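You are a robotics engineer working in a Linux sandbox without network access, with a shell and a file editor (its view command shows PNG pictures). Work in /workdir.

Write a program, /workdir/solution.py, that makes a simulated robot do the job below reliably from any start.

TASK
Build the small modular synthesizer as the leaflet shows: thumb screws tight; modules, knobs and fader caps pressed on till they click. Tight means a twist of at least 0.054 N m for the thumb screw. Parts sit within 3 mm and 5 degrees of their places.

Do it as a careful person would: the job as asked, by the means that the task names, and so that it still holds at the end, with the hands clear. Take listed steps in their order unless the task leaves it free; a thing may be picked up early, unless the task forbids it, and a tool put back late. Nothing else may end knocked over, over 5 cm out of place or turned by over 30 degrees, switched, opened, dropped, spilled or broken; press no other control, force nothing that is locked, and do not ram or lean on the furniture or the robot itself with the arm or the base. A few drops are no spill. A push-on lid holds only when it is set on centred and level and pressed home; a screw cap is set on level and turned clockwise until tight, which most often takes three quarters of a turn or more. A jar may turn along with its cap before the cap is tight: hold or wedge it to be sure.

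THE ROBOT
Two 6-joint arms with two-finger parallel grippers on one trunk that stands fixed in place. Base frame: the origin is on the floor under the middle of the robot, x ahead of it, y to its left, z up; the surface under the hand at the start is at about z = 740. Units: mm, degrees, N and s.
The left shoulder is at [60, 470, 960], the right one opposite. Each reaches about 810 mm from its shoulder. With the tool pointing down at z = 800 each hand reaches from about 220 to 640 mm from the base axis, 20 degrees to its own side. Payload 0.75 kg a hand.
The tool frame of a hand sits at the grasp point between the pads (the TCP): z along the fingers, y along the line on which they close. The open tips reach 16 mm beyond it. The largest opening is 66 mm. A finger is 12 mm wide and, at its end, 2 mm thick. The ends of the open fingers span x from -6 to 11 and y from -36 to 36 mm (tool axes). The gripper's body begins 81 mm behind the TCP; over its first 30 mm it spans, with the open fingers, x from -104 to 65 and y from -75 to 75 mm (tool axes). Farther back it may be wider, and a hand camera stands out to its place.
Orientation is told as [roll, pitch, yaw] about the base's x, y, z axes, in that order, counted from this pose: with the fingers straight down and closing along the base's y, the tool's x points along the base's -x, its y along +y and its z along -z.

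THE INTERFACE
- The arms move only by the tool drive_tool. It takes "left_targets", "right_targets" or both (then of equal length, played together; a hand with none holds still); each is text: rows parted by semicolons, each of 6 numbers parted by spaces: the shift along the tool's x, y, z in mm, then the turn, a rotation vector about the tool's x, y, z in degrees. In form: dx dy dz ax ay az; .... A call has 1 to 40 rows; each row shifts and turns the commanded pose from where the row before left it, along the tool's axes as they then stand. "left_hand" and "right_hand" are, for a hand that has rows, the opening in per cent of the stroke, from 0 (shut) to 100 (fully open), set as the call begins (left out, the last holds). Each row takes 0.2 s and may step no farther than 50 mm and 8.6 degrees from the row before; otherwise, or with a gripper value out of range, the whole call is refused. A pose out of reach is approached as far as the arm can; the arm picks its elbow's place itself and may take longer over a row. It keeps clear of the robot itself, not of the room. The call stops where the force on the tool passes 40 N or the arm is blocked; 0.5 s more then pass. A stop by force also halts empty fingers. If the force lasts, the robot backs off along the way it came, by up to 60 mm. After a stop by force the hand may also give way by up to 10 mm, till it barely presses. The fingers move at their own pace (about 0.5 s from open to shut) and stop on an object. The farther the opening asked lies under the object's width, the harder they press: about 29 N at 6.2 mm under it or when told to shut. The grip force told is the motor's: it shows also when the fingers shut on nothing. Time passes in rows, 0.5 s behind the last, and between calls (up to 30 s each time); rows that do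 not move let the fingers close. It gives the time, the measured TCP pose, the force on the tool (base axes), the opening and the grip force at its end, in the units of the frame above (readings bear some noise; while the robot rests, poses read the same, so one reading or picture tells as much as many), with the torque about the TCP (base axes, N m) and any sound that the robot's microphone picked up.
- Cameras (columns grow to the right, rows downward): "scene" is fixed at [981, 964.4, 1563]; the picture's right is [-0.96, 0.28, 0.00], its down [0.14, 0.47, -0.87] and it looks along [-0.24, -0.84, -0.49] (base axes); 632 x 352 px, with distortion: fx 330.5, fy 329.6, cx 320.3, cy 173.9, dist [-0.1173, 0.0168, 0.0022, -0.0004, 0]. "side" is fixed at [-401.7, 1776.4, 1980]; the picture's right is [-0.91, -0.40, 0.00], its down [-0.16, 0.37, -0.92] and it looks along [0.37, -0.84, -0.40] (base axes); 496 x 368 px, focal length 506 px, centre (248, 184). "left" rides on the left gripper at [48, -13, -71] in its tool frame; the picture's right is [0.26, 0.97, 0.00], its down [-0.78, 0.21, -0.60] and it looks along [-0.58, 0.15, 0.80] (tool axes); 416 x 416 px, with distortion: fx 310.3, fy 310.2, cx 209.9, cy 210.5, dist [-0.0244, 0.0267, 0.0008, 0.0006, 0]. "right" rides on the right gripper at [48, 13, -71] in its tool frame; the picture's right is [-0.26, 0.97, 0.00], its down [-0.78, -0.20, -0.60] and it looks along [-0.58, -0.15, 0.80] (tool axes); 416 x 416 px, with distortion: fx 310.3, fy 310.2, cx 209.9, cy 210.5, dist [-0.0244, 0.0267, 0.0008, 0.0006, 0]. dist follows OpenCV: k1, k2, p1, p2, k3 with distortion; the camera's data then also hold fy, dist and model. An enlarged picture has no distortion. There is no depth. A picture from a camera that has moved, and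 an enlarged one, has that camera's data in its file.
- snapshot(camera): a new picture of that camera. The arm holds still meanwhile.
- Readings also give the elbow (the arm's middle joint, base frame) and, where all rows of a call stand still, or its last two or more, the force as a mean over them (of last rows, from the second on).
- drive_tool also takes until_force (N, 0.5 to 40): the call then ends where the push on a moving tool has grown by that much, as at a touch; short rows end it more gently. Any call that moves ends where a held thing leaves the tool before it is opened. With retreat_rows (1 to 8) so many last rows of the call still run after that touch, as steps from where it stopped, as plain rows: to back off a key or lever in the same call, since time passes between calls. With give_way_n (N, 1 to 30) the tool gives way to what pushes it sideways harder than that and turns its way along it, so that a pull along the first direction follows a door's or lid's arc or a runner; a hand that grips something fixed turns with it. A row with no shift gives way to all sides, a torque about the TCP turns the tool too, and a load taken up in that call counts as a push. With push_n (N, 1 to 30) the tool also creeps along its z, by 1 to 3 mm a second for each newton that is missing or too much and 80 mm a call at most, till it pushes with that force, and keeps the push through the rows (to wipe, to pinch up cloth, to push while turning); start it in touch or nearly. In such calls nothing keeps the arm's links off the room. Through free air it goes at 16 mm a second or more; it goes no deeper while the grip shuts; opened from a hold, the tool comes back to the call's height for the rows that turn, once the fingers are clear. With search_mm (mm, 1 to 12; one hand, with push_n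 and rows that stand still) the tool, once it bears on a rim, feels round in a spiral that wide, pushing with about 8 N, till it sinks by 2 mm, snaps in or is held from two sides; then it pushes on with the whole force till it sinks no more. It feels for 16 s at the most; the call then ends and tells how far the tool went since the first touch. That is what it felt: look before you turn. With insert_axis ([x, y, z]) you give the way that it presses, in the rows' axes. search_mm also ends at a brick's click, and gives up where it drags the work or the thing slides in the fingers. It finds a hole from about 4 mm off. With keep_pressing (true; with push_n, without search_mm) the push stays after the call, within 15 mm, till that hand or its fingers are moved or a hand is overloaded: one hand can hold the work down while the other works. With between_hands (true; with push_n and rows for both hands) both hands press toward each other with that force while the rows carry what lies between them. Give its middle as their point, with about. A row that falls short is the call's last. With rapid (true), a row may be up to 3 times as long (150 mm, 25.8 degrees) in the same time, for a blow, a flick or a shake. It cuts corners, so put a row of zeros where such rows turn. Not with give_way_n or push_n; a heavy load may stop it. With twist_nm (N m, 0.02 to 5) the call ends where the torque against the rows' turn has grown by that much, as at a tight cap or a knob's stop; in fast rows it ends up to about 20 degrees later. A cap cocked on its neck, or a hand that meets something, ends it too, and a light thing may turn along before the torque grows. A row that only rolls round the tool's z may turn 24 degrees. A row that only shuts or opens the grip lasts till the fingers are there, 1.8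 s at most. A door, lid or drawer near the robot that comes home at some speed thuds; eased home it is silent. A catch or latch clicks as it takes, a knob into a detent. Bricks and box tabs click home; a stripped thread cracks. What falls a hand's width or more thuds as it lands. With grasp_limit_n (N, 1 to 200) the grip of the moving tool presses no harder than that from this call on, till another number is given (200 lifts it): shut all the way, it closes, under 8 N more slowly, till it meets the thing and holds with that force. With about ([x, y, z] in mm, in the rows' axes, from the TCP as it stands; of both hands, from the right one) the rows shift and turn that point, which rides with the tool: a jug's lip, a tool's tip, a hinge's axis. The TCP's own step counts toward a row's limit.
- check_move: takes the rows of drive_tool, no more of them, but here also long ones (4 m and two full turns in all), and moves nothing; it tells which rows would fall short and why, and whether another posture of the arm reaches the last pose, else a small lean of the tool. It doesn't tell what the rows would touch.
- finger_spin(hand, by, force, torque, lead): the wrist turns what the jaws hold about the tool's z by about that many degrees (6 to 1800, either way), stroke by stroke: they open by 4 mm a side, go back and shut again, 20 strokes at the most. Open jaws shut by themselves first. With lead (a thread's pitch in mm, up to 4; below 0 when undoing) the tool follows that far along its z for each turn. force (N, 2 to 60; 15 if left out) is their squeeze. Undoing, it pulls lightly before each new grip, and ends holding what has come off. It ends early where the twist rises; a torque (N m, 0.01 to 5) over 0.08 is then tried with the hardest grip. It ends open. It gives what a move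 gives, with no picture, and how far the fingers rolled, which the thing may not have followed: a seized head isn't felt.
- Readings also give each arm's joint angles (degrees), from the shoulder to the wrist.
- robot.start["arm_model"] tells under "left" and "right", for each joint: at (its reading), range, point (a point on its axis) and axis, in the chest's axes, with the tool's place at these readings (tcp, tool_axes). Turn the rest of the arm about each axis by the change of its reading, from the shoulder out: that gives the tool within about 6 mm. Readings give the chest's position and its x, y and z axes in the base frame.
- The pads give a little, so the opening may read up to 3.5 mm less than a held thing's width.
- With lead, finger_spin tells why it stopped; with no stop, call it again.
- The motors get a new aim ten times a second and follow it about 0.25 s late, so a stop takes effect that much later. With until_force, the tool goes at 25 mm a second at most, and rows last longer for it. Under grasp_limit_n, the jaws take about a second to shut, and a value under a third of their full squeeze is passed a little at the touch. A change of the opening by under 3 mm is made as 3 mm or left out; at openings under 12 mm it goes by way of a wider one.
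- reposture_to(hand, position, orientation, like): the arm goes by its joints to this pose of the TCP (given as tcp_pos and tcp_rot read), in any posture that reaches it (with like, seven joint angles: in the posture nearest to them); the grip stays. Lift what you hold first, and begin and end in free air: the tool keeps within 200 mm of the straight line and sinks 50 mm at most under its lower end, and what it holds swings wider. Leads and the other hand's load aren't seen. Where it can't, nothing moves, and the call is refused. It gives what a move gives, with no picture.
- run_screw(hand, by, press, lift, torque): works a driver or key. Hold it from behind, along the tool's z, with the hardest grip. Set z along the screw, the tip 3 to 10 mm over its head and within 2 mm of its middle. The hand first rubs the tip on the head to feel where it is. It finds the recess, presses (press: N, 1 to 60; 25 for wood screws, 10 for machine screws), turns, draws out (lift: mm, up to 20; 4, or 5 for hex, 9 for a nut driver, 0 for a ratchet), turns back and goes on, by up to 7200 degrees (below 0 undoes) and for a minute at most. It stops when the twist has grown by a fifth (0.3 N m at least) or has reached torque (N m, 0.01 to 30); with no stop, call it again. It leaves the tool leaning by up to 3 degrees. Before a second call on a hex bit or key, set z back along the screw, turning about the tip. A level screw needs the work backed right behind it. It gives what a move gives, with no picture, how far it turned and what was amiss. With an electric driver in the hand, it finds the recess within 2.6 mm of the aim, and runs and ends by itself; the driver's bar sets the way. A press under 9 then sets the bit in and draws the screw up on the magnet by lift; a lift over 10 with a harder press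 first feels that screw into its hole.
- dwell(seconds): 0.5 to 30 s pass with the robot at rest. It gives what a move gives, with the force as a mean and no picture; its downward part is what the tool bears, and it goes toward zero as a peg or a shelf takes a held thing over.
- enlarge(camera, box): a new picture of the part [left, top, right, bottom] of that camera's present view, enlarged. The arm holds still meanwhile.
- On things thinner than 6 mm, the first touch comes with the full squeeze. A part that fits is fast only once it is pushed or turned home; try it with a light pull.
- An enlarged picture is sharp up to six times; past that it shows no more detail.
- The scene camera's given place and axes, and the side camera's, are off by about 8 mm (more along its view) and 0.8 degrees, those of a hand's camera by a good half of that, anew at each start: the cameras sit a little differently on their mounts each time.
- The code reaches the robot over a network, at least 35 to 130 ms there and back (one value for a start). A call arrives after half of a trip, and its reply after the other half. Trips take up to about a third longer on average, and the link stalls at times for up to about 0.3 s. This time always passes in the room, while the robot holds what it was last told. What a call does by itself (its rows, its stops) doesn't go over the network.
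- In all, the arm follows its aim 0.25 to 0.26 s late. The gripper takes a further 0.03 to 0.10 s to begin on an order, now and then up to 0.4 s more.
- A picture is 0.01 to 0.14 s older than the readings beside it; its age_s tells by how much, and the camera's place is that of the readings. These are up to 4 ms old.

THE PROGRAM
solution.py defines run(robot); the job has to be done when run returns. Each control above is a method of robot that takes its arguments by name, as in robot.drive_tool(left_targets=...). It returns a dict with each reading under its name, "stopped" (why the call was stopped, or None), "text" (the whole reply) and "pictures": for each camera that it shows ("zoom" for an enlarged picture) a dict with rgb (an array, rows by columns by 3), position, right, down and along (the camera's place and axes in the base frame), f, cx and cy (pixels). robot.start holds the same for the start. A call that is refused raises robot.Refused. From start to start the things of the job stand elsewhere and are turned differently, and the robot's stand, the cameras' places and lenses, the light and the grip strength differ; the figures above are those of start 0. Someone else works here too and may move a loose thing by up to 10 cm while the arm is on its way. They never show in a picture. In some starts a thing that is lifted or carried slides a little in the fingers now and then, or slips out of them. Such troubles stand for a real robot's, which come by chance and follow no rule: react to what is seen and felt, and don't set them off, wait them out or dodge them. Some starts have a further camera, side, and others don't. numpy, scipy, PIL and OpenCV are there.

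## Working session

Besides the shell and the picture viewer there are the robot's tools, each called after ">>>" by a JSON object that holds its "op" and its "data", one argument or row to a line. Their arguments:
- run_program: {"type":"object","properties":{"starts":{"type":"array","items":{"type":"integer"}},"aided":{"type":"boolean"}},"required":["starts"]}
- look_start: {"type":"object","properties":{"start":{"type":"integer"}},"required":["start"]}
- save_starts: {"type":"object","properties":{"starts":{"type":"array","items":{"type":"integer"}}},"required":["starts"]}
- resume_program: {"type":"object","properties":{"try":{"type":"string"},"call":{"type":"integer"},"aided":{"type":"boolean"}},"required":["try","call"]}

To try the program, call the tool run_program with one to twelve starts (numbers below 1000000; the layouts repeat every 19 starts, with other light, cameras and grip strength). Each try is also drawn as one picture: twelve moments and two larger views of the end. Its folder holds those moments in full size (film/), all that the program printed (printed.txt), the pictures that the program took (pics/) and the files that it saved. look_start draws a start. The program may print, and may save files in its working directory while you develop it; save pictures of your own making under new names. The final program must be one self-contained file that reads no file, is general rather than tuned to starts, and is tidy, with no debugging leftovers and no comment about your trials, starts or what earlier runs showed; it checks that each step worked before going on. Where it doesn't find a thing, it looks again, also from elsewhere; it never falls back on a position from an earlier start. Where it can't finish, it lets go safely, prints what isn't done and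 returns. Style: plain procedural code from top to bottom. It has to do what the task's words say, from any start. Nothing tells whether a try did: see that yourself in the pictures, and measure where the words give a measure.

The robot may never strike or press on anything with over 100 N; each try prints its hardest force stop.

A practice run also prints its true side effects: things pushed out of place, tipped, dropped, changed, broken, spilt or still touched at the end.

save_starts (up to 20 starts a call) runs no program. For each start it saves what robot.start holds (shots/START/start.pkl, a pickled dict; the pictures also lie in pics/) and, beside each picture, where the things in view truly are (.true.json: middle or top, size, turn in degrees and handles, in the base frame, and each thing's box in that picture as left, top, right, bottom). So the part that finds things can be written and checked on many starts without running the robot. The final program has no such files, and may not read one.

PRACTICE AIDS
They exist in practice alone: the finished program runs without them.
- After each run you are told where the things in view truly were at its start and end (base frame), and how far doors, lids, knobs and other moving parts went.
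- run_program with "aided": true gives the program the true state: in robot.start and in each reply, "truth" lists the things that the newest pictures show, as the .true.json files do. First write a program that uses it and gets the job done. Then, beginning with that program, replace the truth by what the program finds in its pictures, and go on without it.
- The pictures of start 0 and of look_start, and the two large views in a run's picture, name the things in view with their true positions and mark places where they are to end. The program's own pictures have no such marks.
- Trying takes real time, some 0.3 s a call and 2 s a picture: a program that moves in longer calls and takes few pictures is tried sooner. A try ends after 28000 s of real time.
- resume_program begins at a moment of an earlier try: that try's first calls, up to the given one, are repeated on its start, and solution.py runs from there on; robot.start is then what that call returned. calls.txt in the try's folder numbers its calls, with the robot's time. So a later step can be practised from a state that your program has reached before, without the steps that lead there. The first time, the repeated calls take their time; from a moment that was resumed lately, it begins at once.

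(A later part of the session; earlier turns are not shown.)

```bash
cd /workdir && cat src/60_find.py src/65_survey.py
```

```text
# ---------------------------------------------------------------- finding things in a picture

UPRIGHT, ON_SIDE, ON_END, OVERTURNED = np.eye(3), about(1, 90), about(0, 90), about(1, 180)
ANY, HALF, FINE, ROUND = range(0, 360, 30), range(0, 180, 30), range(0, 360, 12), (0,)
RESTS = {  # the paints to look for, then the ways to lie: the turn, the height of the origin and the yaws to try
    'case': (['pcb', 'red', 'blue', 'yellow', 'green'], (UPRIGHT, 0, FINE)),
    'board': (['board'], (UPRIGHT, 0, FINE)), 'holder': (['holder'], (UPRIGHT, 0, FINE[:15])),
    'module': (MODULES, (UPRIGHT, 36, FINE), *((turn(tilt), 24, ANY) for tilt in (11 * X, -25 * X, 25 * Y, -25 * Y))),
    'cheek': (['walnut'], (UPRIGHT, 28, FINE[:15]), (ON_SIDE, 12, FINE[:15]), (ON_END, 70, FINE[:15])),
    'screw': (['steel'], (UPRIGHT, 8.5, ROUND), (ON_SIDE, 7, ANY), (OVERTURNED, 5.5, ROUND)),
    'knob': (MODULES, (UPRIGHT, 8, ROUND), (ON_SIDE, 8.7, ANY), (OVERTURNED, 8, ROUND)),
    'cap': (['green'], (UPRIGHT, 8, HALF), (ON_SIDE, 6, ANY), (ON_END, 9, ANY), (OVERTURNED, 8, HALF)),
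}
FURNISHINGS = ('case', 'board', 'holder', 'leaflet')


def extent(thing):
    return min(norm(thing.shape['corners'], axis=-1).max(), 15 if thing.family == 'screw' else 999)


def leeway(thing, mm):
    """The doubt of a thing whose outline is uncertain by some mm. The large ones stand flat on the table."""
    doubt = np.repeat([mm, min(mm / extent(thing) / DEG, 12)], 3)
    return np.minimum(doubt, [99, 99, 0.1, 0.03, 0.03, 99]) if thing.family in FURNISHINGS else doubt


def evidence(view, thing):
    """For each paint, how much better than the other known things it explains each pixel; and their distance."""
    scene, maps = scene_of(known_things([thing]), view), likeness(view)
    depth, first, _ = rendered(view, scene, grid(np.arange(0.5, view.size[0], 2), np.arange(0.5, view.size[1], 2)))
    depth, paint = (cv2.resize(np.float32(image), tuple(view.size), interpolation=cv2.INTER_NEAREST)
                    for image in (depth, scene['paint'][first]))
    near = np.array([cv2.dilate(np.uint8(paint == k), np.ones((5, 5))) for k in range(len(PAINTS))])
    explained, shown = np.max(maps * near, 0), 1 - near[[PAINTS.index('finger'), PAINTS.index('paper')]].max(0)
    if thing.family == 'screw':  # steel is as grey as the board, but it glints
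        grey = np.log(view.rgb.mean(-1) + 25)
        glint = cv2.morphologyEx(grey, cv2.MORPH_GRADIENT, np.ones((5, 5))) * (cv2.dilate(near.sum(0, np.uint8), np.ones((3, 3))) == 1)
        explained = explained / (1 + (cv2.blur(glint, (5, 5)) / 0.2) ** 4)
    gains = (maps - explained) * shown
    keys = [k for k in set(thing.shape['paint']) if PAINTS[k] in RESTS[thing.family][0]]
    heat = np.maximum(gains[keys].max(0), 0.7 * gains[PAINTS.index('black')] if thing.family == 'knob' else 0).clip(0)
    return Record(view=view, scene=scene, key=keys[0], heat=heat, maps=np.r_[gains, -heat[None]], depth=depth,
                  strange=np.float32(explained < 0.35) * shown)


def outline(clues, thing, T, stride):
    """The pixels and paints of a thing at T where it isn't hidden, with a rim of pixels of paint -1."""
    view = clues.view
    corners = np.clip(project(view, apply(T, thing.shape['corners'].reshape(-1, 3))), -view.size, 2 * view.size)
    pixels = grid(*(np.arange(low - stride, high + 2 * stride, stride) for low, high in zip(corners.min(0), corners.max(0))))
    scene = scenery([(thing.shape, T)])
    depth, first, facing = rendered(view, scene, pixels)
    shows = (cv2.dilate(np.uint8(first >= 0), np.ones((3, 3))) > 0) & ((first < 0) | (depth < colours_at(clues.depth, pixels) + 12))
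    shows &= ~mirrors_table(scene, first, facing, rays_of(view, pixels))
    return pixels[shows], np.where(first >= 0, thing.shape['paint'][first], -1)[shows]


def match(clues, thing, T, fineness=20, steps=0):
    """The area (mm2) that a thing explains at T or, with steps, at the best level shift from there; and that pose."""
    view = clues.view
    away = T[:3, 3] - view.camera[:3, 3]
    size = extent(thing) / fineness
    stride = view.focal[0] * size / max(away @ view.camera[:3, 2], 40)
    pixels, paint = outline(clues, thing, T, stride)
    if len(paint) == 0:
        return 0.0, T
    shifts = stride * grid(np.arange(-steps, steps + 1), np.arange(-steps, steps + 1)).reshape(-1, 1, 2)
    scores = looked_up(clues.maps, paint, pixels + shifts) * len(paint) * size ** 2
    ray = rays_of(view, project(view, T[:3, 3]) + shifts[scores.argmax(), 0])
    return scores.max(), pose(T[:3, :3], view.camera[:3, 3] + ray * away[2] / ray[2]) if steps else T


def ground(scene, point):
    """The height of the first surface under a point."""
    return point[2] - cast(scene, point, -Z[None])[0][0]


def rested(scene, thing, T):
    """The pose T, but with the thing on the ground, and a small one upright or level, if it nearly is so."""
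    square = unit(T[:3, 2] * (Z if abs(T[2, 2]) > 0.7 else X + Y))
    if extent(thing) < 30 and angle_between(T[:3, 2], square) < 13:
        T = nudged(T, np.r_[0, 0, 0, np.cross(T[:3, 2], square) / DEG])
    gap = apply(T, thing.shape['marks'][:, :3])[:, 2].min() - ground(scene, T[:3, 3] + 5 * Z)
    return shifted(T, -gap * Z) if abs(gap) < (6.5 if extent(thing) < 30 else 4.5) else T


def sightings(clues, thing, around, radius, most=4):
    """For each spot within a radius around a point where the thing may be, its likely poses; the best first."""
    view, eye, found = clues.view, clues.view.camera[:3, 3], []
    size = view.focal[0] * extent(thing) / norm(around - eye)
    points = eye + rays_of(view, grid(*map(np.arange, view.size))) * (clues.depth[..., None] - min(extent(thing), 30))
    heat = cv2.blur(clues.heat, (int(0.8 * size) + 1,) * 2) * (norm((points - around)[..., :2], axis=-1) < radius)
    if extent(thing) < 30:  # a small part stands out from known ground; mats and the floor don't
        heat *= np.clip((0.34 - cv2.blur(clues.strange, (int(6 * size),) * 2, borderType=cv2.BORDER_REPLICATE)) / 0.12, 0, 1)
    for _ in range(most):
        row, column = np.unravel_index(heat.argmax(), heat.shape)
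        if heat[row, column] < 0.06:
            break
        cv2.circle(heat, (int(column), int(row)), int(1.3 * size), 0, -1)
        seed = points[row, column]
        floor = ground(clues.scene, seed + 12 * Z) if extent(thing) < 30 else TABLE_TOP
        options = []
        for R, height, yaws in RESTS[thing.family][1:]:
            step = np.ptp(yaws[:2])
            ring = [match(clues, thing, pose(about(2, yaw) @ R, (*seed[:2], floor + height)), 9, 6) for yaw in yaws]
            peaks = [one for k, one in enumerate(ring) if one[0] >= max(ring[k - 1][0], ring[(k + 1) % len(ring)][0])]
            for _, T in sorted(peaks, key=lambda one: -one[0])[:2]:
                for fineness, yaw in ((18, step / 3), (30, step / 8)):
                    score, T = max((match(clues, thing, nudged(T, [0, 0, 0, 0, 0, s * yaw]), fineness, 2) for s in (-1, 0, 1)),
                                   key=lambda one: one[0])
                options.append((score, T))
        found.append(sorted(options, key=lambda one: -one[0]))
    found.sort(key=lambda options: -options[0][0])
    return [[T for score, T in options[:7] if score > 0.4 * options[0][0]]
            for options in found if options[0][0] > 0.04 * extent(thing) ** 2]


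def trial_fit(thing, all_clues, T, free):
    """Fits the thing to all views from a pose, free or kept to its ground.
    Gives the pose with the share of its edges and its area found."""
    saved, supports, doubt = belief(), [], leeway(thing, 3 + extent(thing) / 12)
    if not free:
        T, doubt = rested(all_clues[0].scene, thing, T), np.minimum(doubt, leeway(thing, 1) * [99, 99, 1, 1, 1, 99])
    put(thing, T, doubt)
    for clues in all_clues:
        fit(clues.view, [thing], 25)
        supports += [] if thing.support is None else [thing.support]
    T, thing.known = placed(thing), False
    restore(saved)
    area = np.mean([match(clues, thing, T, 30)[0] for clues in all_clues]) / extent(thing) ** 2
    on_its_tip = thing.family == 'screw' and T[2, 2] > 0.5 and T[2, 3] < TABLE_TOP + 25  # there are no holes that low
    return Record(pose=T, support=np.mean(supports or 0) * (not on_its_tip), area=area, free=free)


def best_first(fits):
    largest = max(0.01, *(one.area for one in fits))
    return sorted(fits, key=lambda one: 0.06 * one.free - one.support - one.area / largest)


def best_pose(thing, all_clues, options):
    """The best fit from some poses. A small thing is then tried there lying in every direction as well."""
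    ways = (False,) if thing.family in FURNISHINGS else (False, True)
    fits = best_first([trial_fit(thing, all_clues, T, free) for T in options for free in ways])
    if extent(thing) < 30:
        fits = best_first(fits + [trial_fit(thing, all_clues, T, False) for T in pose(about(2, ANY) @ ON_SIDE, fits[0].pose[:3, 3])])
    log_fits(thing, all_clues, fits)  # dev
    return fits[0]


# ---------------------------------------------------------------- looking round the table

OVERVIEW = 380.0  # distance of the camera for a wide view


def slanted(bearing, lean=30):
    return about(2, bearing) @ about(1, lean) @ Z


def look(arm, point, distance=OVERVIEW, direction=Z, size=None):
    """Aims the camera, takes a picture and updates the model from it."""
    park(other_arm(arm))
    aim_camera(arm, point, distance, direction)
    view = picture(arm) if size is None else picture(arm, point, size)
    observe(view)
    log_view(view, 'look')  # dev
    return frozen(view)


def table_spots(arm):
    """Points whose wide views cover an arm's half of the table."""
    return [np.array([x, y * arm.out, TABLE_TOP]) for x, y in ((450, 250), (320, 330), (570, 330), (320, 120), (520, 60), (430, 470))]


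def silhouettes(views):
    """A view of the fingers alone, dark on bright: in the mean of several views all else is warmer in colour."""
    red, _, blue = np.moveaxis(np.mean([view.rgb for view in views], 0) + 12, -1, 0)
    warmth = red - blue * np.percentile(red / blue, 10)
    rgb = 40 + warmth[..., None] / np.percentile(warmth, 70) * PAINT['table']
    return Record(**{**vars(views[0]), 'rgb': np.float32(rgb), 'fingers': {}})


def fit_fingers(arm, blends):
    """Fits the camera's place on the hand to views of the fingers at known openings. Tells how well they match."""
    saved, fits = belief(), []
    for depth in range(-22, 25, 2):
        restore(saved)
        shifts, scores, supports = np.insert(grid(*[np.arange(-14, 14.1, 0.5)] * 2).reshape(-1, 2), 2, depth, 1), 0, []
        for view, width in blends:
            set_fingers(arm, width)
            view.camera = placed(arm.camera)
            edges, light = visible_edges(view, [world.table, *arm.fingers], arm.fingers), view.rgb[..., 0].clip(40, 110)
            points = edges.point - (shifts @ view.camera[:3, :3].T)[:, None]
            scores = scores + sum(s * colours_at(light, project(view, points + 0.6 * s * edges.across)).mean(1) for s in SIGNS)
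        arm.camera.pose = arm.camera.pose @ pose(at=shifts[scores.argmax()])
        for view, width in blends:
            set_fingers(arm, width)
            fit(view, arm.fingers, 12, things=[world.table, *arm.fingers])
            supports += [finger.support or 0 for finger in arm.fingers]
        fits.append((np.mean(supports), belief()))
    support, best = max(fits, key=lambda one: one[0])
    restore(best)
    log('fingers', arm.name, ''.join('%d' % (9.9 * one[0]) for one in fits), arm.camera.pose[:3, 3])  # dev
    return support


def learn_fingers(arm):
    """Finds how the camera sits on the hand, from the fingers at two openings. Gives some wide views of the table's middle."""
    wide, narrow = [], []
    for x, y in ((330, 400), (420, 250), (300, 150), (450, 60), (330, -20), (470, -30)):
        aim_camera(arm, np.array([x, y * arm.out, TABLE_TOP]), OVERVIEW)
        wide.append((picture(arm), arm.width))
        set_grip(arm, 20)
        narrow.append((picture(arm), arm.width))
    if fit_fingers(arm, [(silhouettes(views), np.mean(widths)) for views, widths in (zip(*narrow), zip(*wide))]) < 0.7:
        raise Mishap('the fingers are not made out')
    set_fingers(arm, narrow[-1][1])
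    return [frozen(view) for view, _ in wide[3:]]


def learn_joints(arm):
    """Finds the errors of an arm's readings from views of the case from several sides."""
    supports = []
    for along, distance, bearing, lean in ((0, 380, 0, 0), (0, 330, 180, 30), (-40, 280, 90, 35), (40, 280, 135, 15), (-80, 240, -90, 10)):
        aim_camera(arm, apply(placed(world.case), (along * arm.out, 0, 30)), distance, slanted(bearing * arm.out, lean))
        view = picture(arm)
        fit(view, landmarks(), 10, picture_shift(view))
        log_view(view, 'joints')  # dev
        supports.append(world.case.support or 0)
    return min(supports) > 0.6


def find_case(arm, views):
    """Finds the case with an arm whose errors aren't known yet, and learns them on it."""
    case, middle = world.case, np.array([430, 0, TABLE_TOP])
    for view in views:
        for options in sightings(evidence(view, case), case, middle, 300, 2)[:1]:
            saved = belief()
            aim_camera(arm, apply(options[0], 30 * Z), OVERVIEW + 40)
            near = picture(arm)
            clues = evidence(frozen(near), case)
            options = sum(sightings(clues, case, options[0][:3, 3], 120, 2), options[:1])
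            put(case, best_pose(case, [clues], options).pose, leeway(case, 80))
            fit(near, [case], 8)
            if learn_joints(arm):
                return True
            restore(saved)
            case.known = False
    return False


def shows_colour(thing, all_clues, T):
    """Whether a knob's coloured top shows in one of the views."""
    for clues in all_clues:
        pixels, paint = outline(clues, thing, T, 2)
        top = paint == clues.key
        if top.sum() > 0.08 * len(top) and looked_up(clues.maps, clues.key, pixels[top]) > 0.15:
            return True
    return False


def shows_holes(all_clues, T):
    """Above or below 0 as the views show dowel holes, or none, in the underside of a cheek at T."""
    score, patch = 0, np.insert(grid(np.arange(-3.5, 4), np.arange(-4, 5)).reshape(-1, 2), 2, -23, 1)
    for view in (clues.view for clues in all_clues):
        if -T[:3, 2] @ unit(view.camera[:3, 3] - apply(T, -23 * Z)) > 0.2:
            pixels = project(view, apply(T, np.array([patch + y * Y for y in (-45, 45, -25, 0, 25)])))
            light = np.log(colours_at(view.rgb, pixels).mean(-1) + 12).min(1)
            score += np.clip(np.median(light[2:]) - light[:2].max(), 0, 0.3) - 0.15
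    log('holes', heading(T[:3, 2]).round(), round(score, 2))  # dev
    return score


def credible(thing, all_clues, best, plainly):
    """Whether a fit is good enough. A screw isn't sunk in anything, and around a small part on the table there is wood, not a mat."""
    point, circle = best.pose[:3, 3], about(2, FINE)[:, :, 0] * np.reshape((20, 24, 28), (3, 1, 1))
    strange = np.mean([colours_at(clues.strange, project(clues.view, point + circle @ clues.view.camera[:3, :3].T)) for clues in all_clues])
    on_mat = extent(thing) < 30 and point[2] < TABLE_TOP + 13 and strange > 0.3
    sunk = thing.family == 'screw' and clearance(all_clues[0].scene, point) < 3.5
    needed = 0.58 if plainly else {'screw': 0.45, 'board': 0.35}.get(thing.family, 0.52)
    return not on_mat and not sunk and best.area > 0.08 and best.support > needed


def examine(arm, thing, T, plainly=False):
    """Looks closely, from two or three sides, for the thing near pose T, and takes it to be there if it fits."""
    size, point, all_clues, options = extent(thing), T[:3, 3], [], [T]
    thing.known, thing.missed, bearing = False, False, heading(arm.shoulder[:3, 3] - point)
    sides = [slanted(bearing + 60, 25), slanted(bearing - 60, 30)]
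    for side in sides:
        all_clues.append(evidence(look(arm, point, max(200 + size, 2.2 * size), side, 30 + 3.2 * size), thing))
        options += sum(sightings(all_clues[-1], thing, point, 10 + size / 2, 1), [])
        if len(all_clues) < 2:
            continue
        best = best_pose(thing, all_clues, options)
        if not credible(thing, all_clues, best, plainly):
            return False
        rivals = [other for other in world.things
                  if other.family == thing.family == 'knob' and other.name != thing.name and not other.known and other.seat is None]
        if abs(best.pose[2, 2]) < 0.7 and len(sides) < 4 and max(best.pose[:3, 2] @ one for one in sides) < 0.45:
            sides.append(slanted(heading(best.pose[:3, 2]), 45))
            options = [best.pose]
        elif thing.family == 'cheek':
            put(thing, max(best.pose @ pose(about(0, (0, 180))), key=lambda T: shows_holes(all_clues, T)), leeway(thing, 1.5))
        elif not rivals or shows_colour(thing, all_clues, best.pose):
            put(thing, best.pose, leeway(thing, 0.7 + size / 100))
    return thing.known


def find(arm, thing, views, plainly=False, first=()):
    """Searches for a thing in the wide views at hand, then in new ones, which are added to them.
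    With plainly, it only tries the first views and what clearly shows in them."""
    spots, tried = [*first, *table_spots(arm)], []
    for k in range(2 if plainly else 2 * len(spots)):
        spot = spots[k % len(spots)]
        if k == len(views):
            views.append(look(arm, spot, OVERVIEW, slanted(100 * k, 25 * (k >= len(spots)))))
        if thing.family not in FURNISHINGS:
            find_moved()
        clues = evidence(views[k], thing)
        for options in sightings(clues, thing, spot, 240)[:2]:
            point = options[0][:3, 3]
            if plainly and thing.family == 'knob' and not shows_colour(thing, [clues], options[0]):
                continue
            taken = any(norm(point - placed(other)[:3, 3]) < 9 for other in known_things() if extent(other) < 30)
            if point[0] > world.edge and not taken and all(norm(point - other) > extent(thing) for other in tried):
                tried.append(point)
                if examine(arm, thing, options[0], plainly):
                    return True
    return False


def nearest_arm(point):
    return min(world.arms, key=lambda arm: norm(arm.shoulder[:3, 3] - point))


def find_again(thing):
    """Looks for a thing where it was last, then around there, then on all of the table."""
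    T = placed(thing)
    arm = nearest_arm(T[:3, 3])
    last = [T[:3, 3]] if T[0, 3] > world.edge else []
    return (last and examine(arm, thing, T)) or find(arm, thing, [], first=last) or find(other_arm(arm), thing, [])


def find_moved():
    """Looks for the furnishings that were missed at their places. What stood on one is taken to have gone along."""
    for base in [thing for thing in world.things if thing.family in FURNISHINGS and thing.missed]:
        outer = base.shape['corners'][0].max(0)[:2]
        load = [thing for thing in known_things([world.table]) if thing.parent is None and thing.family not in FURNISHINGS
                and np.all(abs((inv(placed(base)) @ placed(thing))[:2, 3]) < outer)]
        for thing in load:
            put(thing, placed(thing), 0, base)
        found = find_again(base)
        log('FOUND AGAIN', found, where(base))  # dev
        for thing in load:
            put(thing, placed(thing), leeway(thing, 1.5))
        base.known, base.missed = True, base is world.case and not found
    if world.case.missed:
        raise Mishap('the case is lost')


def find_table_edge(views):
    """The table's near edge is where, with nothing on it, its top sharply ends against the darker floor.
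    The robot's own beam makes such a line too, but a nearer one."""
    trials, ys, scores = grid(np.arange(130, 400, 2.0), np.arange(-0.06, 0.061, 0.006)).reshape(-1, 2), np.arange(-350, 351, 10), 0
    lines = np.stack(np.broadcast_arrays(trials[:, :1] + trials[:, 1:] * ys, ys, TABLE_TOP), -1)
    for view in views:
        scene, light = scene_of(known_things(), view), np.log(cv2.blur(view.rgb.mean(-1), (3, 3)) + 12)
        first = rendered(view, scene, grid(np.arange(0, view.size[0], 4), np.arange(0, view.size[1], 4)))[1]
        bare = cv2.resize(cv2.erode(np.float32(scene['paint'][first] == PAINTS.index('table')), np.ones((5, 5))), tuple(view.size))
        inner, outer = (project(view, lines + 4 * s * X) for s in (1, -1))
        contrast = np.clip((colours_at(light, inner) - colours_at(light, outer)) / 0.2 - 0.5, 0, 1) * in_picture(view, outer)
        scores = scores + np.sum(contrast * (colours_at(bare * likeness(view)[PAINTS.index('table')], inner) > 0.3), 1)
    farthest = trials[scores >= 0.55 * scores.max(), 0].max()
    middle, slant = trials[np.argmax(scores * (trials[:, 0] > farthest - 15))]
    world.edge = max(middle + 200 * abs(slant), NEAREST)
    log('edge', middle, round(slant, 3), scores.max(), scores[abs(trials[:, 0] - middle) > 25].max())  # dev
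    return scores.max() > 15


def find_leaflet(views):
    """The leaflet only has to be kept clear of. Around it all is warmer in colour or darker."""
    border = np.r_[np.linspace((-200, -96, 1), (200, -96, 1), 24),
                   *(np.linspace((210 * s, -91, 10), (210 * s, 30, 250), 12) for s in SIGNS)]
    outward = np.repeat([-Y, -X, X], [24, 12, 12], 0)
    best = np.array([720.0, 0, -90])
    for stride in (1, 0.3):
        trials = best + stride * np.array(list(itertools.product(range(-90, 91, 10), range(-200, 201, 20), range(-24, 25, 3))))
        poses, scores = pose(about(2, trials[:, 2]), trials * [1, 1, 0] + TABLE_TOP * Z), 0
        for view in views:
            pixels = [project(view, apply(poses, border + s * 11 * stride * outward)) for s in (1, -1)]
            change = np.subtract(*(colours_at(np.log(cv2.blur(view.rgb, (3, 3)) + 12), side) for side in pixels))
            contrast = np.maximum((change[..., 0] - change[..., 2]) / 0.12 * (change[..., 2] < 0.3), -change[..., 2] / 0.8)
            scores = scores + np.mean(np.clip(contrast, 0, 1) * in_picture(view, pixels[0]), 1)
        best = trials[scores.argmax()]
    put(new_thing('leaflet'), poses[scores.argmax()], 0)
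    log('leaflet', best, scores.max())  # dev
    return scores.max() > 0.8


def find_holder(arm):
    """The holder is under those modules that lie level and in line."""
    holder = new_thing('holder')
    poses = np.array([placed(thing) for thing in known_things() if thing.family == 'module'] or [pose()])
    T = poses[np.argmin(cdist(poses[:, :3, 3], poses[:, :3, 3]).sum(1))]
    T = pose(about(2, heading(T[:3, 0])), (*T[:2, 3], TABLE_TOP))
    if not examine(arm, holder, T):
        put(holder, T, leeway(holder, 5))


def survey():
    """Learns the arms' errors and finds every thing."""
    left, right = world.left, world.right
    world.case = new_thing('case')
    park(right)
    if not find_case(left, learn_fingers(left)):
        raise Mishap('the case is not found')
    if not find_leaflet([look(left, np.array([600, y, TABLE_TOP]), 480, slanted(180, 30)) for y in (-100, 130)]):
        raise Mishap('the leaflet is not found')
    views = []
    for colour in MODULES:
        find(left, new_thing(colour + ' module'), views)
    find_holder(left)
    park(left)
    learn_fingers(right)
    if not learn_joints(right):
        raise Mishap('the two arms see the case at different places')
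    views = []
    if not find(right, new_thing('board'), views):
        raise Mishap('the board is not found')
    if not find_table_edge([look(right, np.array([260, y, TABLE_TOP]), OVERVIEW, slanted(0, 10)) for y in (-150, 0)]):
        raise Mishap("the table's edge is not found")
    knobs = [colour + ' knob' for colour in MODULES if colour != 'green' for _ in MODULES[colour][2]]
    parts = [new_thing(kind) for kind in ['cheek'] * 2 + knobs + ['cap'] * 2 + ['screw'] * 5]
    for plainly in (True, False):
        for part in parts:
            if not part.known:
                find(right, part, views, plainly and extent(part) < 30)
```

```bash
cd /workdir && cat src/90_job.py src/75_case.py
```

```text
# ---------------------------------------------------------------- the job

PRESS_POINTS = {'cheek': (0, 0, 23), 'module': (0, 3, 0), 'white module': (0, 18, 0), 'knob': (0, 0, 8), 'cap': (0, 0, 8)}


def leaflet_steps():
    """Each part with its seat on the case, in the leaflet's order."""
    steps = [('cheek', pose(at=(141 * s, 0, 31))) for s in (1, -1)]
    steps += [(colour + ' module', module_seat(colour)) for colour in MODULES]
    steps += [('screw', module_seat(colour) @ pose(at=(0, SCREW_Y, 8.5))) for colour in MODULES]
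    for colour in sorted(MODULES, key=lambda colour: colour == 'green'):
        steps += [('cap' if colour == 'green' else colour + ' knob', module_seat(colour) @ pose(at=(0, y, 10))) for y in MODULES[colour][2]]
    return steps


def sits(thing, seat, height):
    """Whether a thing is known to be on a seat, no higher than that over it."""
    shift = off_seat(thing, world.case, seat)[:3]
    return thing.known and norm(shift[:2]) < 3 and shift[2] < height and angle_between(placed(thing)[:3, 2], Z) < 3 + 150 / extent(thing)


def next_carry(things, seat):
    """The handiest of some like things, and how to carry it toward a seat. If none can be grasped, one is drawn clear."""
    goal = placed(world.case) @ seat
    found = sorted((thing for thing in things if thing.known),
                   key=lambda thing: norm((placed(thing) - goal)[:3, 3]) - 500 * placed(thing)[2, 2])
    for thing in found:
        put(thing, rested(scenery(surroundings([thing])), thing, placed(thing)), leeway(thing, 0.7))
        carry = plan(thing, goal)
        if carry:
            return thing, carry
    if not found:
        raise Mishap(f'no {things[0].name} is found')
    drag_clear(found[0])
    raise Mishap(f"the {things[0].name} couldn't be grasped where it lay")


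def find_lost(things):
    find_moved()
    for thing in things:
        if not thing.known:
            find_again(thing)


def fetch(things, seat):
    """Gets one of some like things into a hand, grasped so that it can go on a seat; on the way it may be set down."""
    for _ in range(8):
        thing, carry = next_carry(things, seat)
        target = inv(placed(world.case)) @ carry.target
        if pick_up(thing, carry):
            if carry.final:
                return thing, carry, target
            set_down(carry.arm, carry.target, carry.release)
            things = [thing]
        find_lost(things)
    raise Mishap(f"the {things[0].name} can't be turned the right way")


def set_on(things, seat):
    """Sets one of some like things on a seat and gives that one. One that was set there before is taken to be there
    still unless it is seen elsewhere: making it fast will tell. One that was pressed in vain is lifted and set on anew."""
    case, height = world.case, MOUTHS[things[0].family] - 2
    find_lost(things)
    for thing in things:
        threaded = thing.turns > 1 and norm(off_seat(thing, case, seat)[:2]) < 8
        if sits(thing, seat, height) and thing.presses < 4 or thing.seat is seat and (threaded or not thing.known):
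            return thing
        thing.seat = None
    thing, carry, target = fetch(things, seat)
    if not insert(carry.arm, case, target):
        raise Mishap(f"the {thing.name} doesn't go in")
    if thing.family in ('knob', 'cap'):
        push(carry.arm, 16, thing.pose[:3, 3])
    let_go(carry.arm, carry.release)
    put(thing, placed(case) @ shifted(target, 4.5 * Z * (thing.family == 'screw')), leeway(thing, 1), case)
    loosen(case, leeway(case, 1))
    thing.seat, thing.known = seat, watch(carry.arm, thing)
    log('LEFT', thing.name, off_seat(thing, case, target), clicked())  # dev
    find_moved()
    if not (clicked() or sits(thing, seat, height)) and examine(carry.arm, thing, placed(thing)) and not sits(thing, seat, height):
        raise Mishap(f"the {thing.name} isn't on its seat")
    return thing


def press_point(kind, seat):
    return apply(seat, PRESS_POINTS.get(kind) or PRESS_POINTS[kind.split()[-1]])


def press_loosened(seat):
    """If a catch was heard to let go, presses the modules again, from the one nearest to a seat on, till it takes."""
    for colour in sorted(MODULES, key=lambda colour: abs(MODULES[colour][1] - seat[0, 3])):
        if world.clicks < 0:
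            press(press_point(colour + ' module', module_seat(colour)), 27)


def install(kind, seat):
    """Sets a loose thing of a kind on its seat and makes it fast. From then on it is a part of the case."""
    case = world.case
    thing = set_on([thing for thing in named(kind) if thing.seat is None or thing.seat is seat], seat)
    put(thing, placed(thing), leeway(thing, 1), case)
    thing.seat = seat
    if kind == 'screw':
        press_loosened(seat)
        fast = tighten(thing)
        press_loosened(seat)
    elif kind == 'cheek':
        fast = abs(press(press_point(kind, seat), 12)) < 4
    else:
        for most in (30, 33):
            if not clicked():
                press(press_point(kind, seat), most)
                thing.presses += 1
        fast = clicked()
    thing.known = False
    if not fast:
        raise Mishap(f"the {kind} isn't fast")
    case.shape = joined(case.shape, thing.shape, seat[:3, 3])
    world.clicks, world.left.failures, world.right.failures = 0, [], []


def move_case(goal):
    find_moved()
    if norm(step_between(placed(world.case), goal)) > 20 and not in_the_way(goal):
        drag_case(goal)


def bring_case_near(for_modules):
    """Slides the case to where it is best worked on, unless it still is there."""
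    find_moved()
    if for_modules not in world.work_poses or norm(step_between(placed(world.case), world.work_poses[for_modules])) > 35:
        world.work_poses[for_modules] = work_pose(for_modules)
        move_case(world.work_poses[for_modules])


def free_hand(arm):
    """Puts back what the hand still holds, opens it and lifts it clear."""
    thing = arm.holds
    if lost_hold(arm):
        put(thing, placed(thing), 0)
        arm.holds, thing.known = None, False
    drive(arm, [arm.links.angles])
    if arm.holds:
        rise(arm, 35)
        if not (in_rack(thing.lay) and works(set_down, arm, thing.lay, arm.width + 9)) and arm.holds:
            lay_aside(arm)
    elif placed(arm.tool)[2, 3] < SAFE_HEIGHT:
        set_grip(arm, arm.width + 9)
        rise(arm, 50)


def works(step, *arguments):
    """Carries out a step and tells whether it went without a mishap."""
    try:
        step(*arguments)
    except (Mishap, world.robot.Refused) as trouble:
        print('Mishap:', trouble)
        log('MISHAP', trouble)  # dev
        return False
    return True


def persist(tries, step, *arguments):
    """Tries a step till it works, and frees the hands after each mishap."""
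    for _ in range(tries):
        if works(step, *arguments):
            return True
        for arm in world.arms:
            arm.failures.append(placed(arm.tool))
            any(works(free_hand, arm) for _ in range(3))
    return False


def assemble(steps):
    """Takes steps off the list as they are done, till one doesn't work in several tries."""
    failures = 0
    while steps and failures < 15:
        kind, seat = steps[0]
        log('STEP', 20 - len(steps), kind)  # dev
        if kind != 'cheek':
            persist(2, bring_case_near, kind.endswith('module'))
        failures = 0 if persist(1, install, kind, seat) else failures + 1
        if not failures:
            del steps[0]
            checkpoint('s%d' % (20 - len(steps)))  # dev


def run(robot):
    steps = leaflet_steps()
    for _ in range(3):
        begin(robot)
        if persist(1, survey):
            world.home = placed(world.case)
            checkpoint('survey')  # dev
            assemble(steps)
            break
    finish(steps)


def finish(steps):
    """Puts the synthesizer back where the case stood, takes the hands away and tells what is left to do."""
    if all(kind != 'cheek' for kind, _ in steps):
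        persist(3, move_case, world.home)
    for arm in world.arms:
        persist(2, park, arm)
    print('Not done: ' + ', '.join(kind for kind, _ in steps) if steps else 'The synthesizer is built.')
# ---------------------------------------------------------------- where the case is best worked on

def module_seat(colour):
    return pose(at=(MODULES[colour][1], 0, RAIL_TOP + PANEL))


def case_way(goal):
    """The poses through which the case slides to a goal."""
    start = placed(world.case)
    step = step_between(start, goal)
    return np.array([nudged(start, share * step) for share in np.linspace(0, 1, int(norm(step * [1, 1, 1, 2, 2, 2]) / 25) + 2)[1:]])


def in_the_way(goal):
    """The things that the case would brush against on its way to a goal, or come to stand too near to."""
    inverses, found = inv(np.r_[[placed(world.case)], case_way(goal)]), []
    for thing in known_things([world.case, world.table, world.left.tool, world.right.tool]):
        points = apply(inverses @ placed(thing), skin(thing.shape['corners'][:1], 8 if thing.family != 'leaflet' else 20))
        gaps = np.max(abs(points[..., :2]) - (149, 70), -1).min(1)
        if gaps.min() < min(gaps[0] - 1, 8) or gaps[-1] < min(gaps[0] - 1, 8 if thing.family in FURNISHINGS else 20):
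            found.append(thing)
    return found


def margin_of(poses):
    """How much table is left in front of the case, for a small part to fall on."""
    return apply(poses, SHAPES['case']['corners'][0])[..., 0].min(-1) - world.edge


def work_pose(for_modules):
    """A pose of the case in which the arms easily reach the seats of the modules or else those of the small parts,
    with nothing in the way there. The arm on whose side these lie is preferred."""
    here = placed(world.case)
    places = np.array(list(itertools.product(np.arange(world.edge + 71, 520, 14), range(-200, 221, 15), range(-130, -49, 8))))
    poses = pose(about(2, places[:, 2]), places * [1, 1, 0] + TABLE_TOP * Z)
    poses = np.r_[[here], poses[margin_of(poses) > 0]]
    costs = np.hypot(norm((poses - here)[:, :3, 3], axis=1), 5 * angle_between(poses[:, :3, 0], here[:3, 0])) / 250
    costs[1:] += 1
    costs += np.clip(1 - margin_of(poses) / 50, 0, 1) * (0.5 if for_modules else 2)
    for colour, (_, _, shafts) in MODULES.items():
        seats = poses[:, None] @ module_seat(colour)
        if for_modules:
            costs += np.minimum(reach_costs(seats @ grasps_of('module').poses, 12)[0].min(1), 30)
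        else:
            left, right = reach_costs(seats @ pose(POINTING_DOWN, [(0, y, 25) for y in (SCREW_Y, *shafts)]), 0)
            costs += np.minimum(np.minimum(left + 0.7, right), 30).sum(1)
    best = next(k for k in np.argsort(costs) if k == 0 or not in_the_way(poses[k]))
    log('work pose', costs[best], costs.min(), poses[best][:3, 3], heading(poses[best][:3, 0]))  # dev
    return poses[best]
```

```bash
cd /workdir && cat src/80_hands.py
```

```text
# ---------------------------------------------------------------- handling a thing

MOUTHS = {'cheek': 18, 'module': 12, 'screw': 10, 'knob': 12.5, 'cap': 12.5}  # how far over its seat a part first meets it
SEARCH = [np.zeros(3)] * 3 + [reach * about(2, 140 * k)[:, 0] * [1.7, 0.7, 0] for k, reach in enumerate(np.linspace(1.2, 2.6, 8))]
PINCH_PLAY = np.array([0.6, 0.25, 0.6, 1.5, 3, 1.5])  # how a thing may shift between the fingers


def watch(arm, thing, point=None):
    """Updates the model from a picture taken where the arm is, a close one of a small thing or of a point.
    Tells whether the thing may be where it is thought to be."""
    view = picture(arm, placed(thing)[:3, 3] if extent(thing) < 30 else point, 90)
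    observe(view)
    for doubted in poorly_seen([world.case] + [thing] * (thing is not world.case), 0.66):
        if not (doubted is arm.holds and doubted.family == 'cheek'):  # too little of a held cheek shows
            refit(view, doubted)
    log_watch(arm, thing, view)  # dev
    return not thing.missed


def watch_case(arm, point=None):
    loosen(world.case, leeway(world.case, 1.5))
    if not watch(arm, world.case, point):
        raise Mishap('the case has moved')


def close_in(arm, T, distances, way=Z):
    for distance in distances:
        nudge(arm, shifted(T, distance * way))
        if bears(arm):
            return
    creep(arm, T, 1.2, tries=3)


def rise(arm, height):
    glide(arm, shifted(placed(arm.tool), height * Z))


def pick_up(thing, carry):
    """Grasps and lifts a thing as planned. Gives False, with nothing touched, if the plan has to be made anew."""
    arm, way = carry.arm, way_out(carry.tool)
    thing.pose = before = min(thing.pose @ twins(thing.family), key=lambda T: norm(step_between(T @ carry.grasp, carry.tool)[3:]))
    park(other_arm(arm))
    travel(arm, shifted(carry.tool, 45 * way), carry.opening)
    loosen(thing, leeway(thing, 1) * [1, 1, 0.3, 0.3, 0.3, 1])
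    thing.known = watch(arm, thing)
    moved = step_between(before, placed(thing)) * (1 if extent(thing) > 30 else [1, 1, 1, 0, 0, 1])
    if not thing.known or norm(moved * [1, 1, 1, 0.5, 0.5, 0.5]) > 6:
        return False
    T = nudged(before, moved) @ inv(before) @ carry.tool
    close_in(arm, shifted(T, 15 * way), (15, 4, 0), way)
    close_in(arm, T, (7, 0), way)
    if miss_of(arm, T)[2] > -3:
        set_grip(arm, 0)
    log('GRIP', thing.name, arm.width, carry.width, miss_of(arm, T))  # dev
    if not -4 < arm.width - carry.width < (2.5 if extent(thing) > 30 else 0.7):
        thing.known = False
        raise Mishap(f'the grasp of the {thing.name} failed')
    pinch = inv(placed(arm.tool)) @ placed(thing) @ carry.grasp @ pose(at=TIP)
    squared = nudged(pinch, np.r_[-Y * pinch[1, 3], np.cross(pinch[:3, 1], Y) / DEG])
    arm.holds, thing.lay, thing.width, thing.seat = thing, placed(thing), carry.width, None
    thing.turns = thing.presses = 0
    put(thing, placed(arm.tool) @ squared @ inv(carry.grasp @ pose(at=TIP)), PINCH_PLAY, arm.tool)
    watch(arm, thing)
    rise(arm, 40)
    return True


def check_hold(arm, play=1.0):
    loosen(arm.holds, play * PINCH_PLAY)
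    return watch(arm, arm.holds)


def ease(arm):
    """Takes the pressure off whatever the tool bears on."""
    if bears(arm):
        drive(arm, np.linspace(arm.aim, arm.links.angles, 3)[1:])
    relax(arm)


def let_go(arm, opening):
    ease(arm)
    thing, arm.holds = arm.holds, None
    put(thing, placed(thing), leeway(thing, 1.5))
    set_grip(arm, opening)
    rise(arm, max(45, apply(placed(thing), thing.shape['corners'])[..., 2].max() + 18 - apply(placed(arm.tool), TIP)[2]))


def lower(arm, T):
    """Brings the held thing to a pose from above, till it bears on what is under it."""
    thing = arm.holds
    travel(arm, shifted(T @ inv(thing.pose), 25 * Z))
    check_hold(arm)
    for height in (12, *np.arange(4, -12, -2.5)):
        nudge(arm, shifted(T @ inv(thing.pose), height * Z))
        if bears(arm):
            break
    log('LAID', step_between(T, placed(thing)))  # dev


def tool_for(arm, parent, seat, offset):
    """The tool's pose that has the held thing at an offset from its seat on a parent."""
    return placed(parent) @ shifted(seat, offset) @ inv(arm.holds.pose)


def off_seat(thing, parent, seat):
    return step_between(seat, inv(placed(parent)) @ placed(thing))


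def peck(arm, parent, seat, offset):
    """Lowers the held thing toward its seat till it bears on something. Tells whether it is felt and seen to have gone in."""
    thing, mouth = arm.holds, MOUTHS[arm.holds.family]
    point, inside = apply(thing.pose, -10 * Z), 9 if thing.family == 'cheek' else mouth - 3.7
    creep(arm, tool_for(arm, parent, seat, offset + (mouth + 3) * Z), 0.7, point, 5)
    height = off_seat(thing, parent, seat)[2]
    while not bears(arm) and height > -8:
        height = min(height, off_seat(thing, parent, seat)[2] + 1) - (2 if height > mouth - 4 else 3.5)
        nudge(arm, tool_for(arm, parent, seat, offset + height * Z), point)
        log('      rel', off_seat(thing, parent, seat))  # dev
    log('PECK', thing.name, offset, off_seat(thing, parent, seat), arm.force.round())  # dev
    if clicked() or not -6.5 < off_seat(thing, parent, seat)[2] < inside:
        return clicked()
    return check_hold(arm) and off_seat(thing, parent, seat)[2] < inside + 1 and angle_between(placed(thing)[:3, 2], Z) < 14


def insert(arm, parent, seat):
    """Brings the held thing over its seat and pecks at that, farther and farther around, and most of all along the
    fingers' faces, where the camera judges worst. Tells whether it went in. A cheek comes down clear of the case first."""
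    family, doubts = arm.holds.family, 0
    mouth, outward = MOUTHS[family] * Z, 7 * np.sign(seat[0, 3]) * X * (family == 'cheek')
    for _ in range(3):
        travel(arm, tool_for(arm, parent, seat, mouth + 32 * Z + outward))
        loosen(parent, leeway(parent, 1))
        check_hold(arm)
        if not parent.missed:
            break
        find_moved()
    facing = about(2, heading((inv(placed(parent)) @ placed(arm.tool))[:3, 1]) + 90)
    for offset in SEARCH:
        T = tool_for(arm, parent, seat, mouth / 2)
        if strain(angles_for(arm, T), 1.5) == np.inf or room(arm, obstacles(arm), T, arm.width) < -4:
            break
        for height, share in ((22, 1), (13, 1), (7, 0.5)) if family == 'cheek' else ((11, 0),):
            nudge(arm, tool_for(arm, parent, seat, mouth + height * Z + share * outward))
        loosen(parent, leeway(parent, 0.5))
        doubts += not check_hold(arm, 0.6) or parent.missed
        if doubts > 2:
            break
        if angle_between(placed(arm.holds)[:3, 2], Z) < 12 and peck(arm, parent, seat, facing @ offset):
            return True
        nudge(arm, shifted(placed(arm.tool), 7 * Z))
    return False


def in_rack(T):
    return cdist([apply(T, -8.5 * Z)], apply(placed(named('board')[0]), RACK_HOLES)).min() < 6


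def set_down(arm, T, opening):
    """Leaves the held thing at a pose for the time being; a screw may go into a hole of the rack."""
    thing, board = arm.holds, named('board')[0]
    if not in_rack(T):
        lower(arm, T)
    elif not insert(arm, board, inv(placed(board)) @ T):
        raise Mishap("the screw doesn't go into the rack")
    let_go(arm, opening)
    thing.known = watch(arm, thing)


def lay_aside(arm):
    """Lays the held thing on a free part of the table: the way up that it lay, or else as it hangs from the upright hand."""
    thing, scene = arm.holds, scenery(surroundings([world.table]))
    turns = about(2, ANY)[:, None] @ np.array([thing.lay[:3, :3], POINTING_DOWN @ thing.pose[:3, :3]])
    poses, outside = np.array([pose(turns, spot) for spot in free_spots(scene, extent(thing))]), skin(thing.shape['corners'], 25)
    poses[..., 2, 3] += TABLE_TOP - apply(poses, outside)[..., 2].min(-1)
    gaps = np.minimum(clearance(scene, apply(poses, outside), 30), apply(poses, outside)[..., 0] - world.edge).min(-1)
    costs = reach_costs(poses @ inv(thing.pose), 2)[world.arms.index(arm)] + [0, 1.3] + (np.maximum(25 - gaps, 0) / 8) ** 2
    set_down(arm, poses.reshape(-1, 4, 4)[costs.argmin()], arm.width + 13)
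    thing.known = False


def push(arm, most, point=TIP):
    """Pushes straight down with a point of the tool, harder and harder, till a click or that many newtons."""
    for _ in range(14):
        if clicked() or arm.force[2] > most or norm(arm.force) > most + 3:
            break
        effect = jacobian(arm.links.angles + arm.links.offsets, point)
        drive(arm, [arm.aim - 3.5 * effect[2] / (1000 * DEG * STIFFNESS)] * 3)


def handiest(tools, costs):
    """The arm and the one of some poses of the tool that cost least. The other arm makes way."""
    side, k = np.unravel_index(costs.argmin(), costs.shape)
    if costs[side, k] == np.inf:
        raise Mishap('no arm reaches the place')
    park(world.arms[1 - side])
    return world.arms[side], tools[k]


def hover(arm, T, opening):
    """Brings the tool over a pose at the case and looks. Gives that pose as the case is now seen to stand."""
    on_case = inv(placed(world.case)) @ T
    travel(arm, shifted(T, 38 * Z), opening)
    watch_case(arm)
    return placed(world.case) @ on_case


def press(point, most):
    """Presses on a point of the case with the shut fingertips of the arm that reaches it best. Tells how far over it they ended."""
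    R = about(2, np.arange(0, 360, 15))[:, None] @ about(0, np.arange(-30, 31, 10)) @ POINTING_DOWN
    tools = placed(world.case) @ pose(R.reshape(-1, 3, 3), point) @ pose(at=-TIP)
    costs = reach_costs(tools, 12) + [np.nan_to_num(norm(angles_for(arm, tools) - arm.links.angles, axis=1)) / 200 for arm in world.arms]
    costs += np.maximum(3 - room(world.left, scenery(surroundings()), shifted(tools, 4 * Z), 0), 0)
    arm, T = handiest(tools, costs)
    T = hover(arm, T, 0)
    close_in(arm, T, (18, 8, 3, *range(0, -10, -2)))
    if miss_of(arm, T)[2] < 2.2:  # else there is nothing to press on
        push(arm, most)
    log('PRESSED', clicked(), arm.name, miss_of(arm, T), arm.force)  # dev
    height = -miss_of(arm, T)[2]
    ease(arm)
    rise(arm, 40)
    return height


def way_into_the_open(scene, points, length, bearings):
    """The level shift of a length that gains some points the most room without running them into anything or off the table."""
    ways = length * about(2, bearings)[:, :, 0]
    gaps = clearance(scene, points + ways[:, None, None] * np.reshape((0.25, 0.5, 0.9, 1.4), (4, 1, 1)), 12)
    ends = points.mean(0) + ways
    costs = -np.sqrt(gaps.clip(0)).mean((1, 2)) - 0.2 * gaps.min(2).clip(-4, 0).mean(1) + (ends[:, 0] < world.edge + length)
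    return ways[np.argmin(costs + norm(ends - nearest_arm(points[0]).shoulder[:3, 3], axis=1).clip(540) / 150)]


def drag_clear(thing):
    """Draws a thing that lies too close to others into the open, with the fingertips pressing on its top.
    A round one is rolled."""
    T, scene = placed(thing), scenery(surroundings([thing]))
    points = apply(T, thing.shape['marks'][:, :3])
    top, turned = np.array([*T[:2, 3], points[:, 2].max()]), heading(T[:3, 2] if abs(T[2, 2]) < 0.7 else T[:3, 1])
    rolls = thing.family in ('screw', 'knob') and abs(T[2, 2]) < 0.7
    length, bearings = (13, (turned + 90, turned - 90)) if rolls else (13 + extent(thing) / 2, FINE)
    way = way_into_the_open(scene, points[points[:, 2] > points[:, 2].min() + 3], length, bearings)
    R = about(2, (turned, turned + 180))[:, None] @ about(1, (-20, 0, 20)) @ POINTING_DOWN
    tools = pose(R.reshape(-1, 3, 3), top) @ pose(at=-TIP)
    arm, tool = handiest(tools, reach_costs(tools, 6) + np.maximum(3 - room(world.left, scene, shifted(tools, 4 * Z), 8), 0))
    travel(arm, shifted(tool, 40 * Z), 25)
    watch(arm, thing)
    set_grip(arm, 8)
    close_in(arm, shifted(tool, (placed(thing) - T)[:3, 3]), (22, 10, 4, 4, *range(2, -6, -2)))
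    log('DRAG', where(thing), way, miss_of(arm, tool), arm.force)  # dev
    thing.known, end = False, angles_for(arm, shifted(placed(arm.tool), way))
    for share in (1, 0.7, 0.7):  # the soft joints have to be aimed beyond the end
        drive(arm, np.linspace(arm.aim, arm.aim + share * np.nan_to_num(end - arm.links.angles), 7)[1:])
    ease(arm)
    rise(arm, 45)


def roll(arm, angle, step=23.5, **options):
    """Turns the wrist alone."""
    return drive(arm, np.linspace(arm.aim, [*arm.aim[:5], angle], int(abs(angle - arm.aim[5]) / step) + 2)[1:], **options)


def stroke(arm, screw, head, slowly):
    """Grips a screw's head and turns it by up to nearly a turn. Tells whether it stopped the wrist or rolled out of the grip."""
    roll(arm, -160)
    put(screw, placed(screw), (0.3, 0.3, 1, 0.5, 0.5, 0), world.case)
    watch_case(arm, placed(screw)[:3, 3])
    axis = np.array([2.6 if slowly else 1.2, 0, TIP[2]])
    level = about(2, heading(-placed(arm.tool)[:3, 0])) @ POINTING_DOWN
    creep(arm, pose(level, apply(placed(world.case), head)) @ pose(at=-axis), 0.8, axis, 4)
    set_grip(arm, 6.5)
    if arm.width < 9.5:
        screw.known = False
        raise Mishap('the screw is not between the fingers')
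    reply = roll(arm, -5, 4, twist_nm=0.07) if slowly else roll(arm, 160, twist_nm=0.05)
    screw.turns += (arm.links.angles[5] + 160) / 360
    resisted = 'torque' in (reply['stopped'] or '') or arm.width < 9.5
    log('STROKE', arm.name, arm.links.angles[5].round(), int(resisted), arm.width, off_seat(screw, world.case, screw.seat))  # dev
    set_grip(arm, 24)
    return resisted


def tighten(screw):
    """Turns a screw in. Once it resists, two slow strokes have to meet 0.07 N m. Tells whether they did with the screw down,
    which is felt if it has made too few turns for that."""
    head = apply(screw.seat, -2 * Z)
    tools = pose(about(2, np.arange(0, 360, 10)) @ POINTING_DOWN, apply(placed(world.case), head) + TIP * Z)
    costs = reach_costs(tools, 0) + [np.nan_to_num(abs(angles_for(arm, tools)[:, 5] + 140)) / 100 + norm(miss_of(arm, tools[0])) / 1500
                                     for arm in world.arms]
    (arm, T), stops = handiest(tools, costs), 0
    close_in(arm, hover(arm, T, 26), (18, 8))
    for _ in range(16):
        stops = stops + 1 if stroke(arm, screw, head, stops > 0) else stops * (screw.turns > 5.5)
        if stops == 3:
            break
    rise(arm, 40)
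    return stops == 3 and (screw.turns > 5.5 or press(apply(screw.seat, 5.5 * Z), 8) < 2)


def drag_case(goal):
    """Slides the case to a goal, with a hand on each cheek."""
    case, grasps, holds = world.case, grasps_of('cheek'), []
    cheeks = sorted(named('cheek'), key=lambda cheek: cheek.seat[0, 3])
    park(world.right)
    for side, (arm, cheek) in enumerate(zip(world.arms, cheeks)):
        here, there = (station(cheek, T @ cheek.seat, grasps, 4) for T in (placed(case), goal))
        costs = here.costs[side] + there.costs[side] + 99 * (apply(grasps.poses, TIP)[:, 2] < 14)
        if costs.min() > 99:
            raise Mishap('the case is out of reach')
        close_in(arm, hover(arm, shifted(here.tools[np.unravel_index(costs.argmin(), costs.shape)], 3 * Z), 27), (22, 10, 0))
        set_grip(arm, 0)
        if arm.width < 12:
            raise Mishap('the grasp of the case failed')
        holds.append(inv(placed(case)) @ placed(arm.tool))
    for T in [*case_way(goal), goal]:
        left, right = (np.linspace(arm.aim, angles_for(arm, T @ hold) + 0.7 * (arm.aim - arm.links.angles), 6)[1:]
                       for arm, hold in zip(world.arms, holds))
        rows, world.right.aim = rows_of(world.right, right), right[-1]
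        put(case, T, leeway(case, 8))
        drive(world.left, left, right_targets='; '.join(rows))
        log('   drag', [miss_of(arm, T @ hold) for arm, hold in zip(world.arms, holds)], world.right.force)  # dev
    for arm in world.arms:
        drive(arm, [arm.links.angles])
        set_grip(arm, 22)
        rise(arm, 45)
    look(world.left, goal[:3, 3], 300)
```

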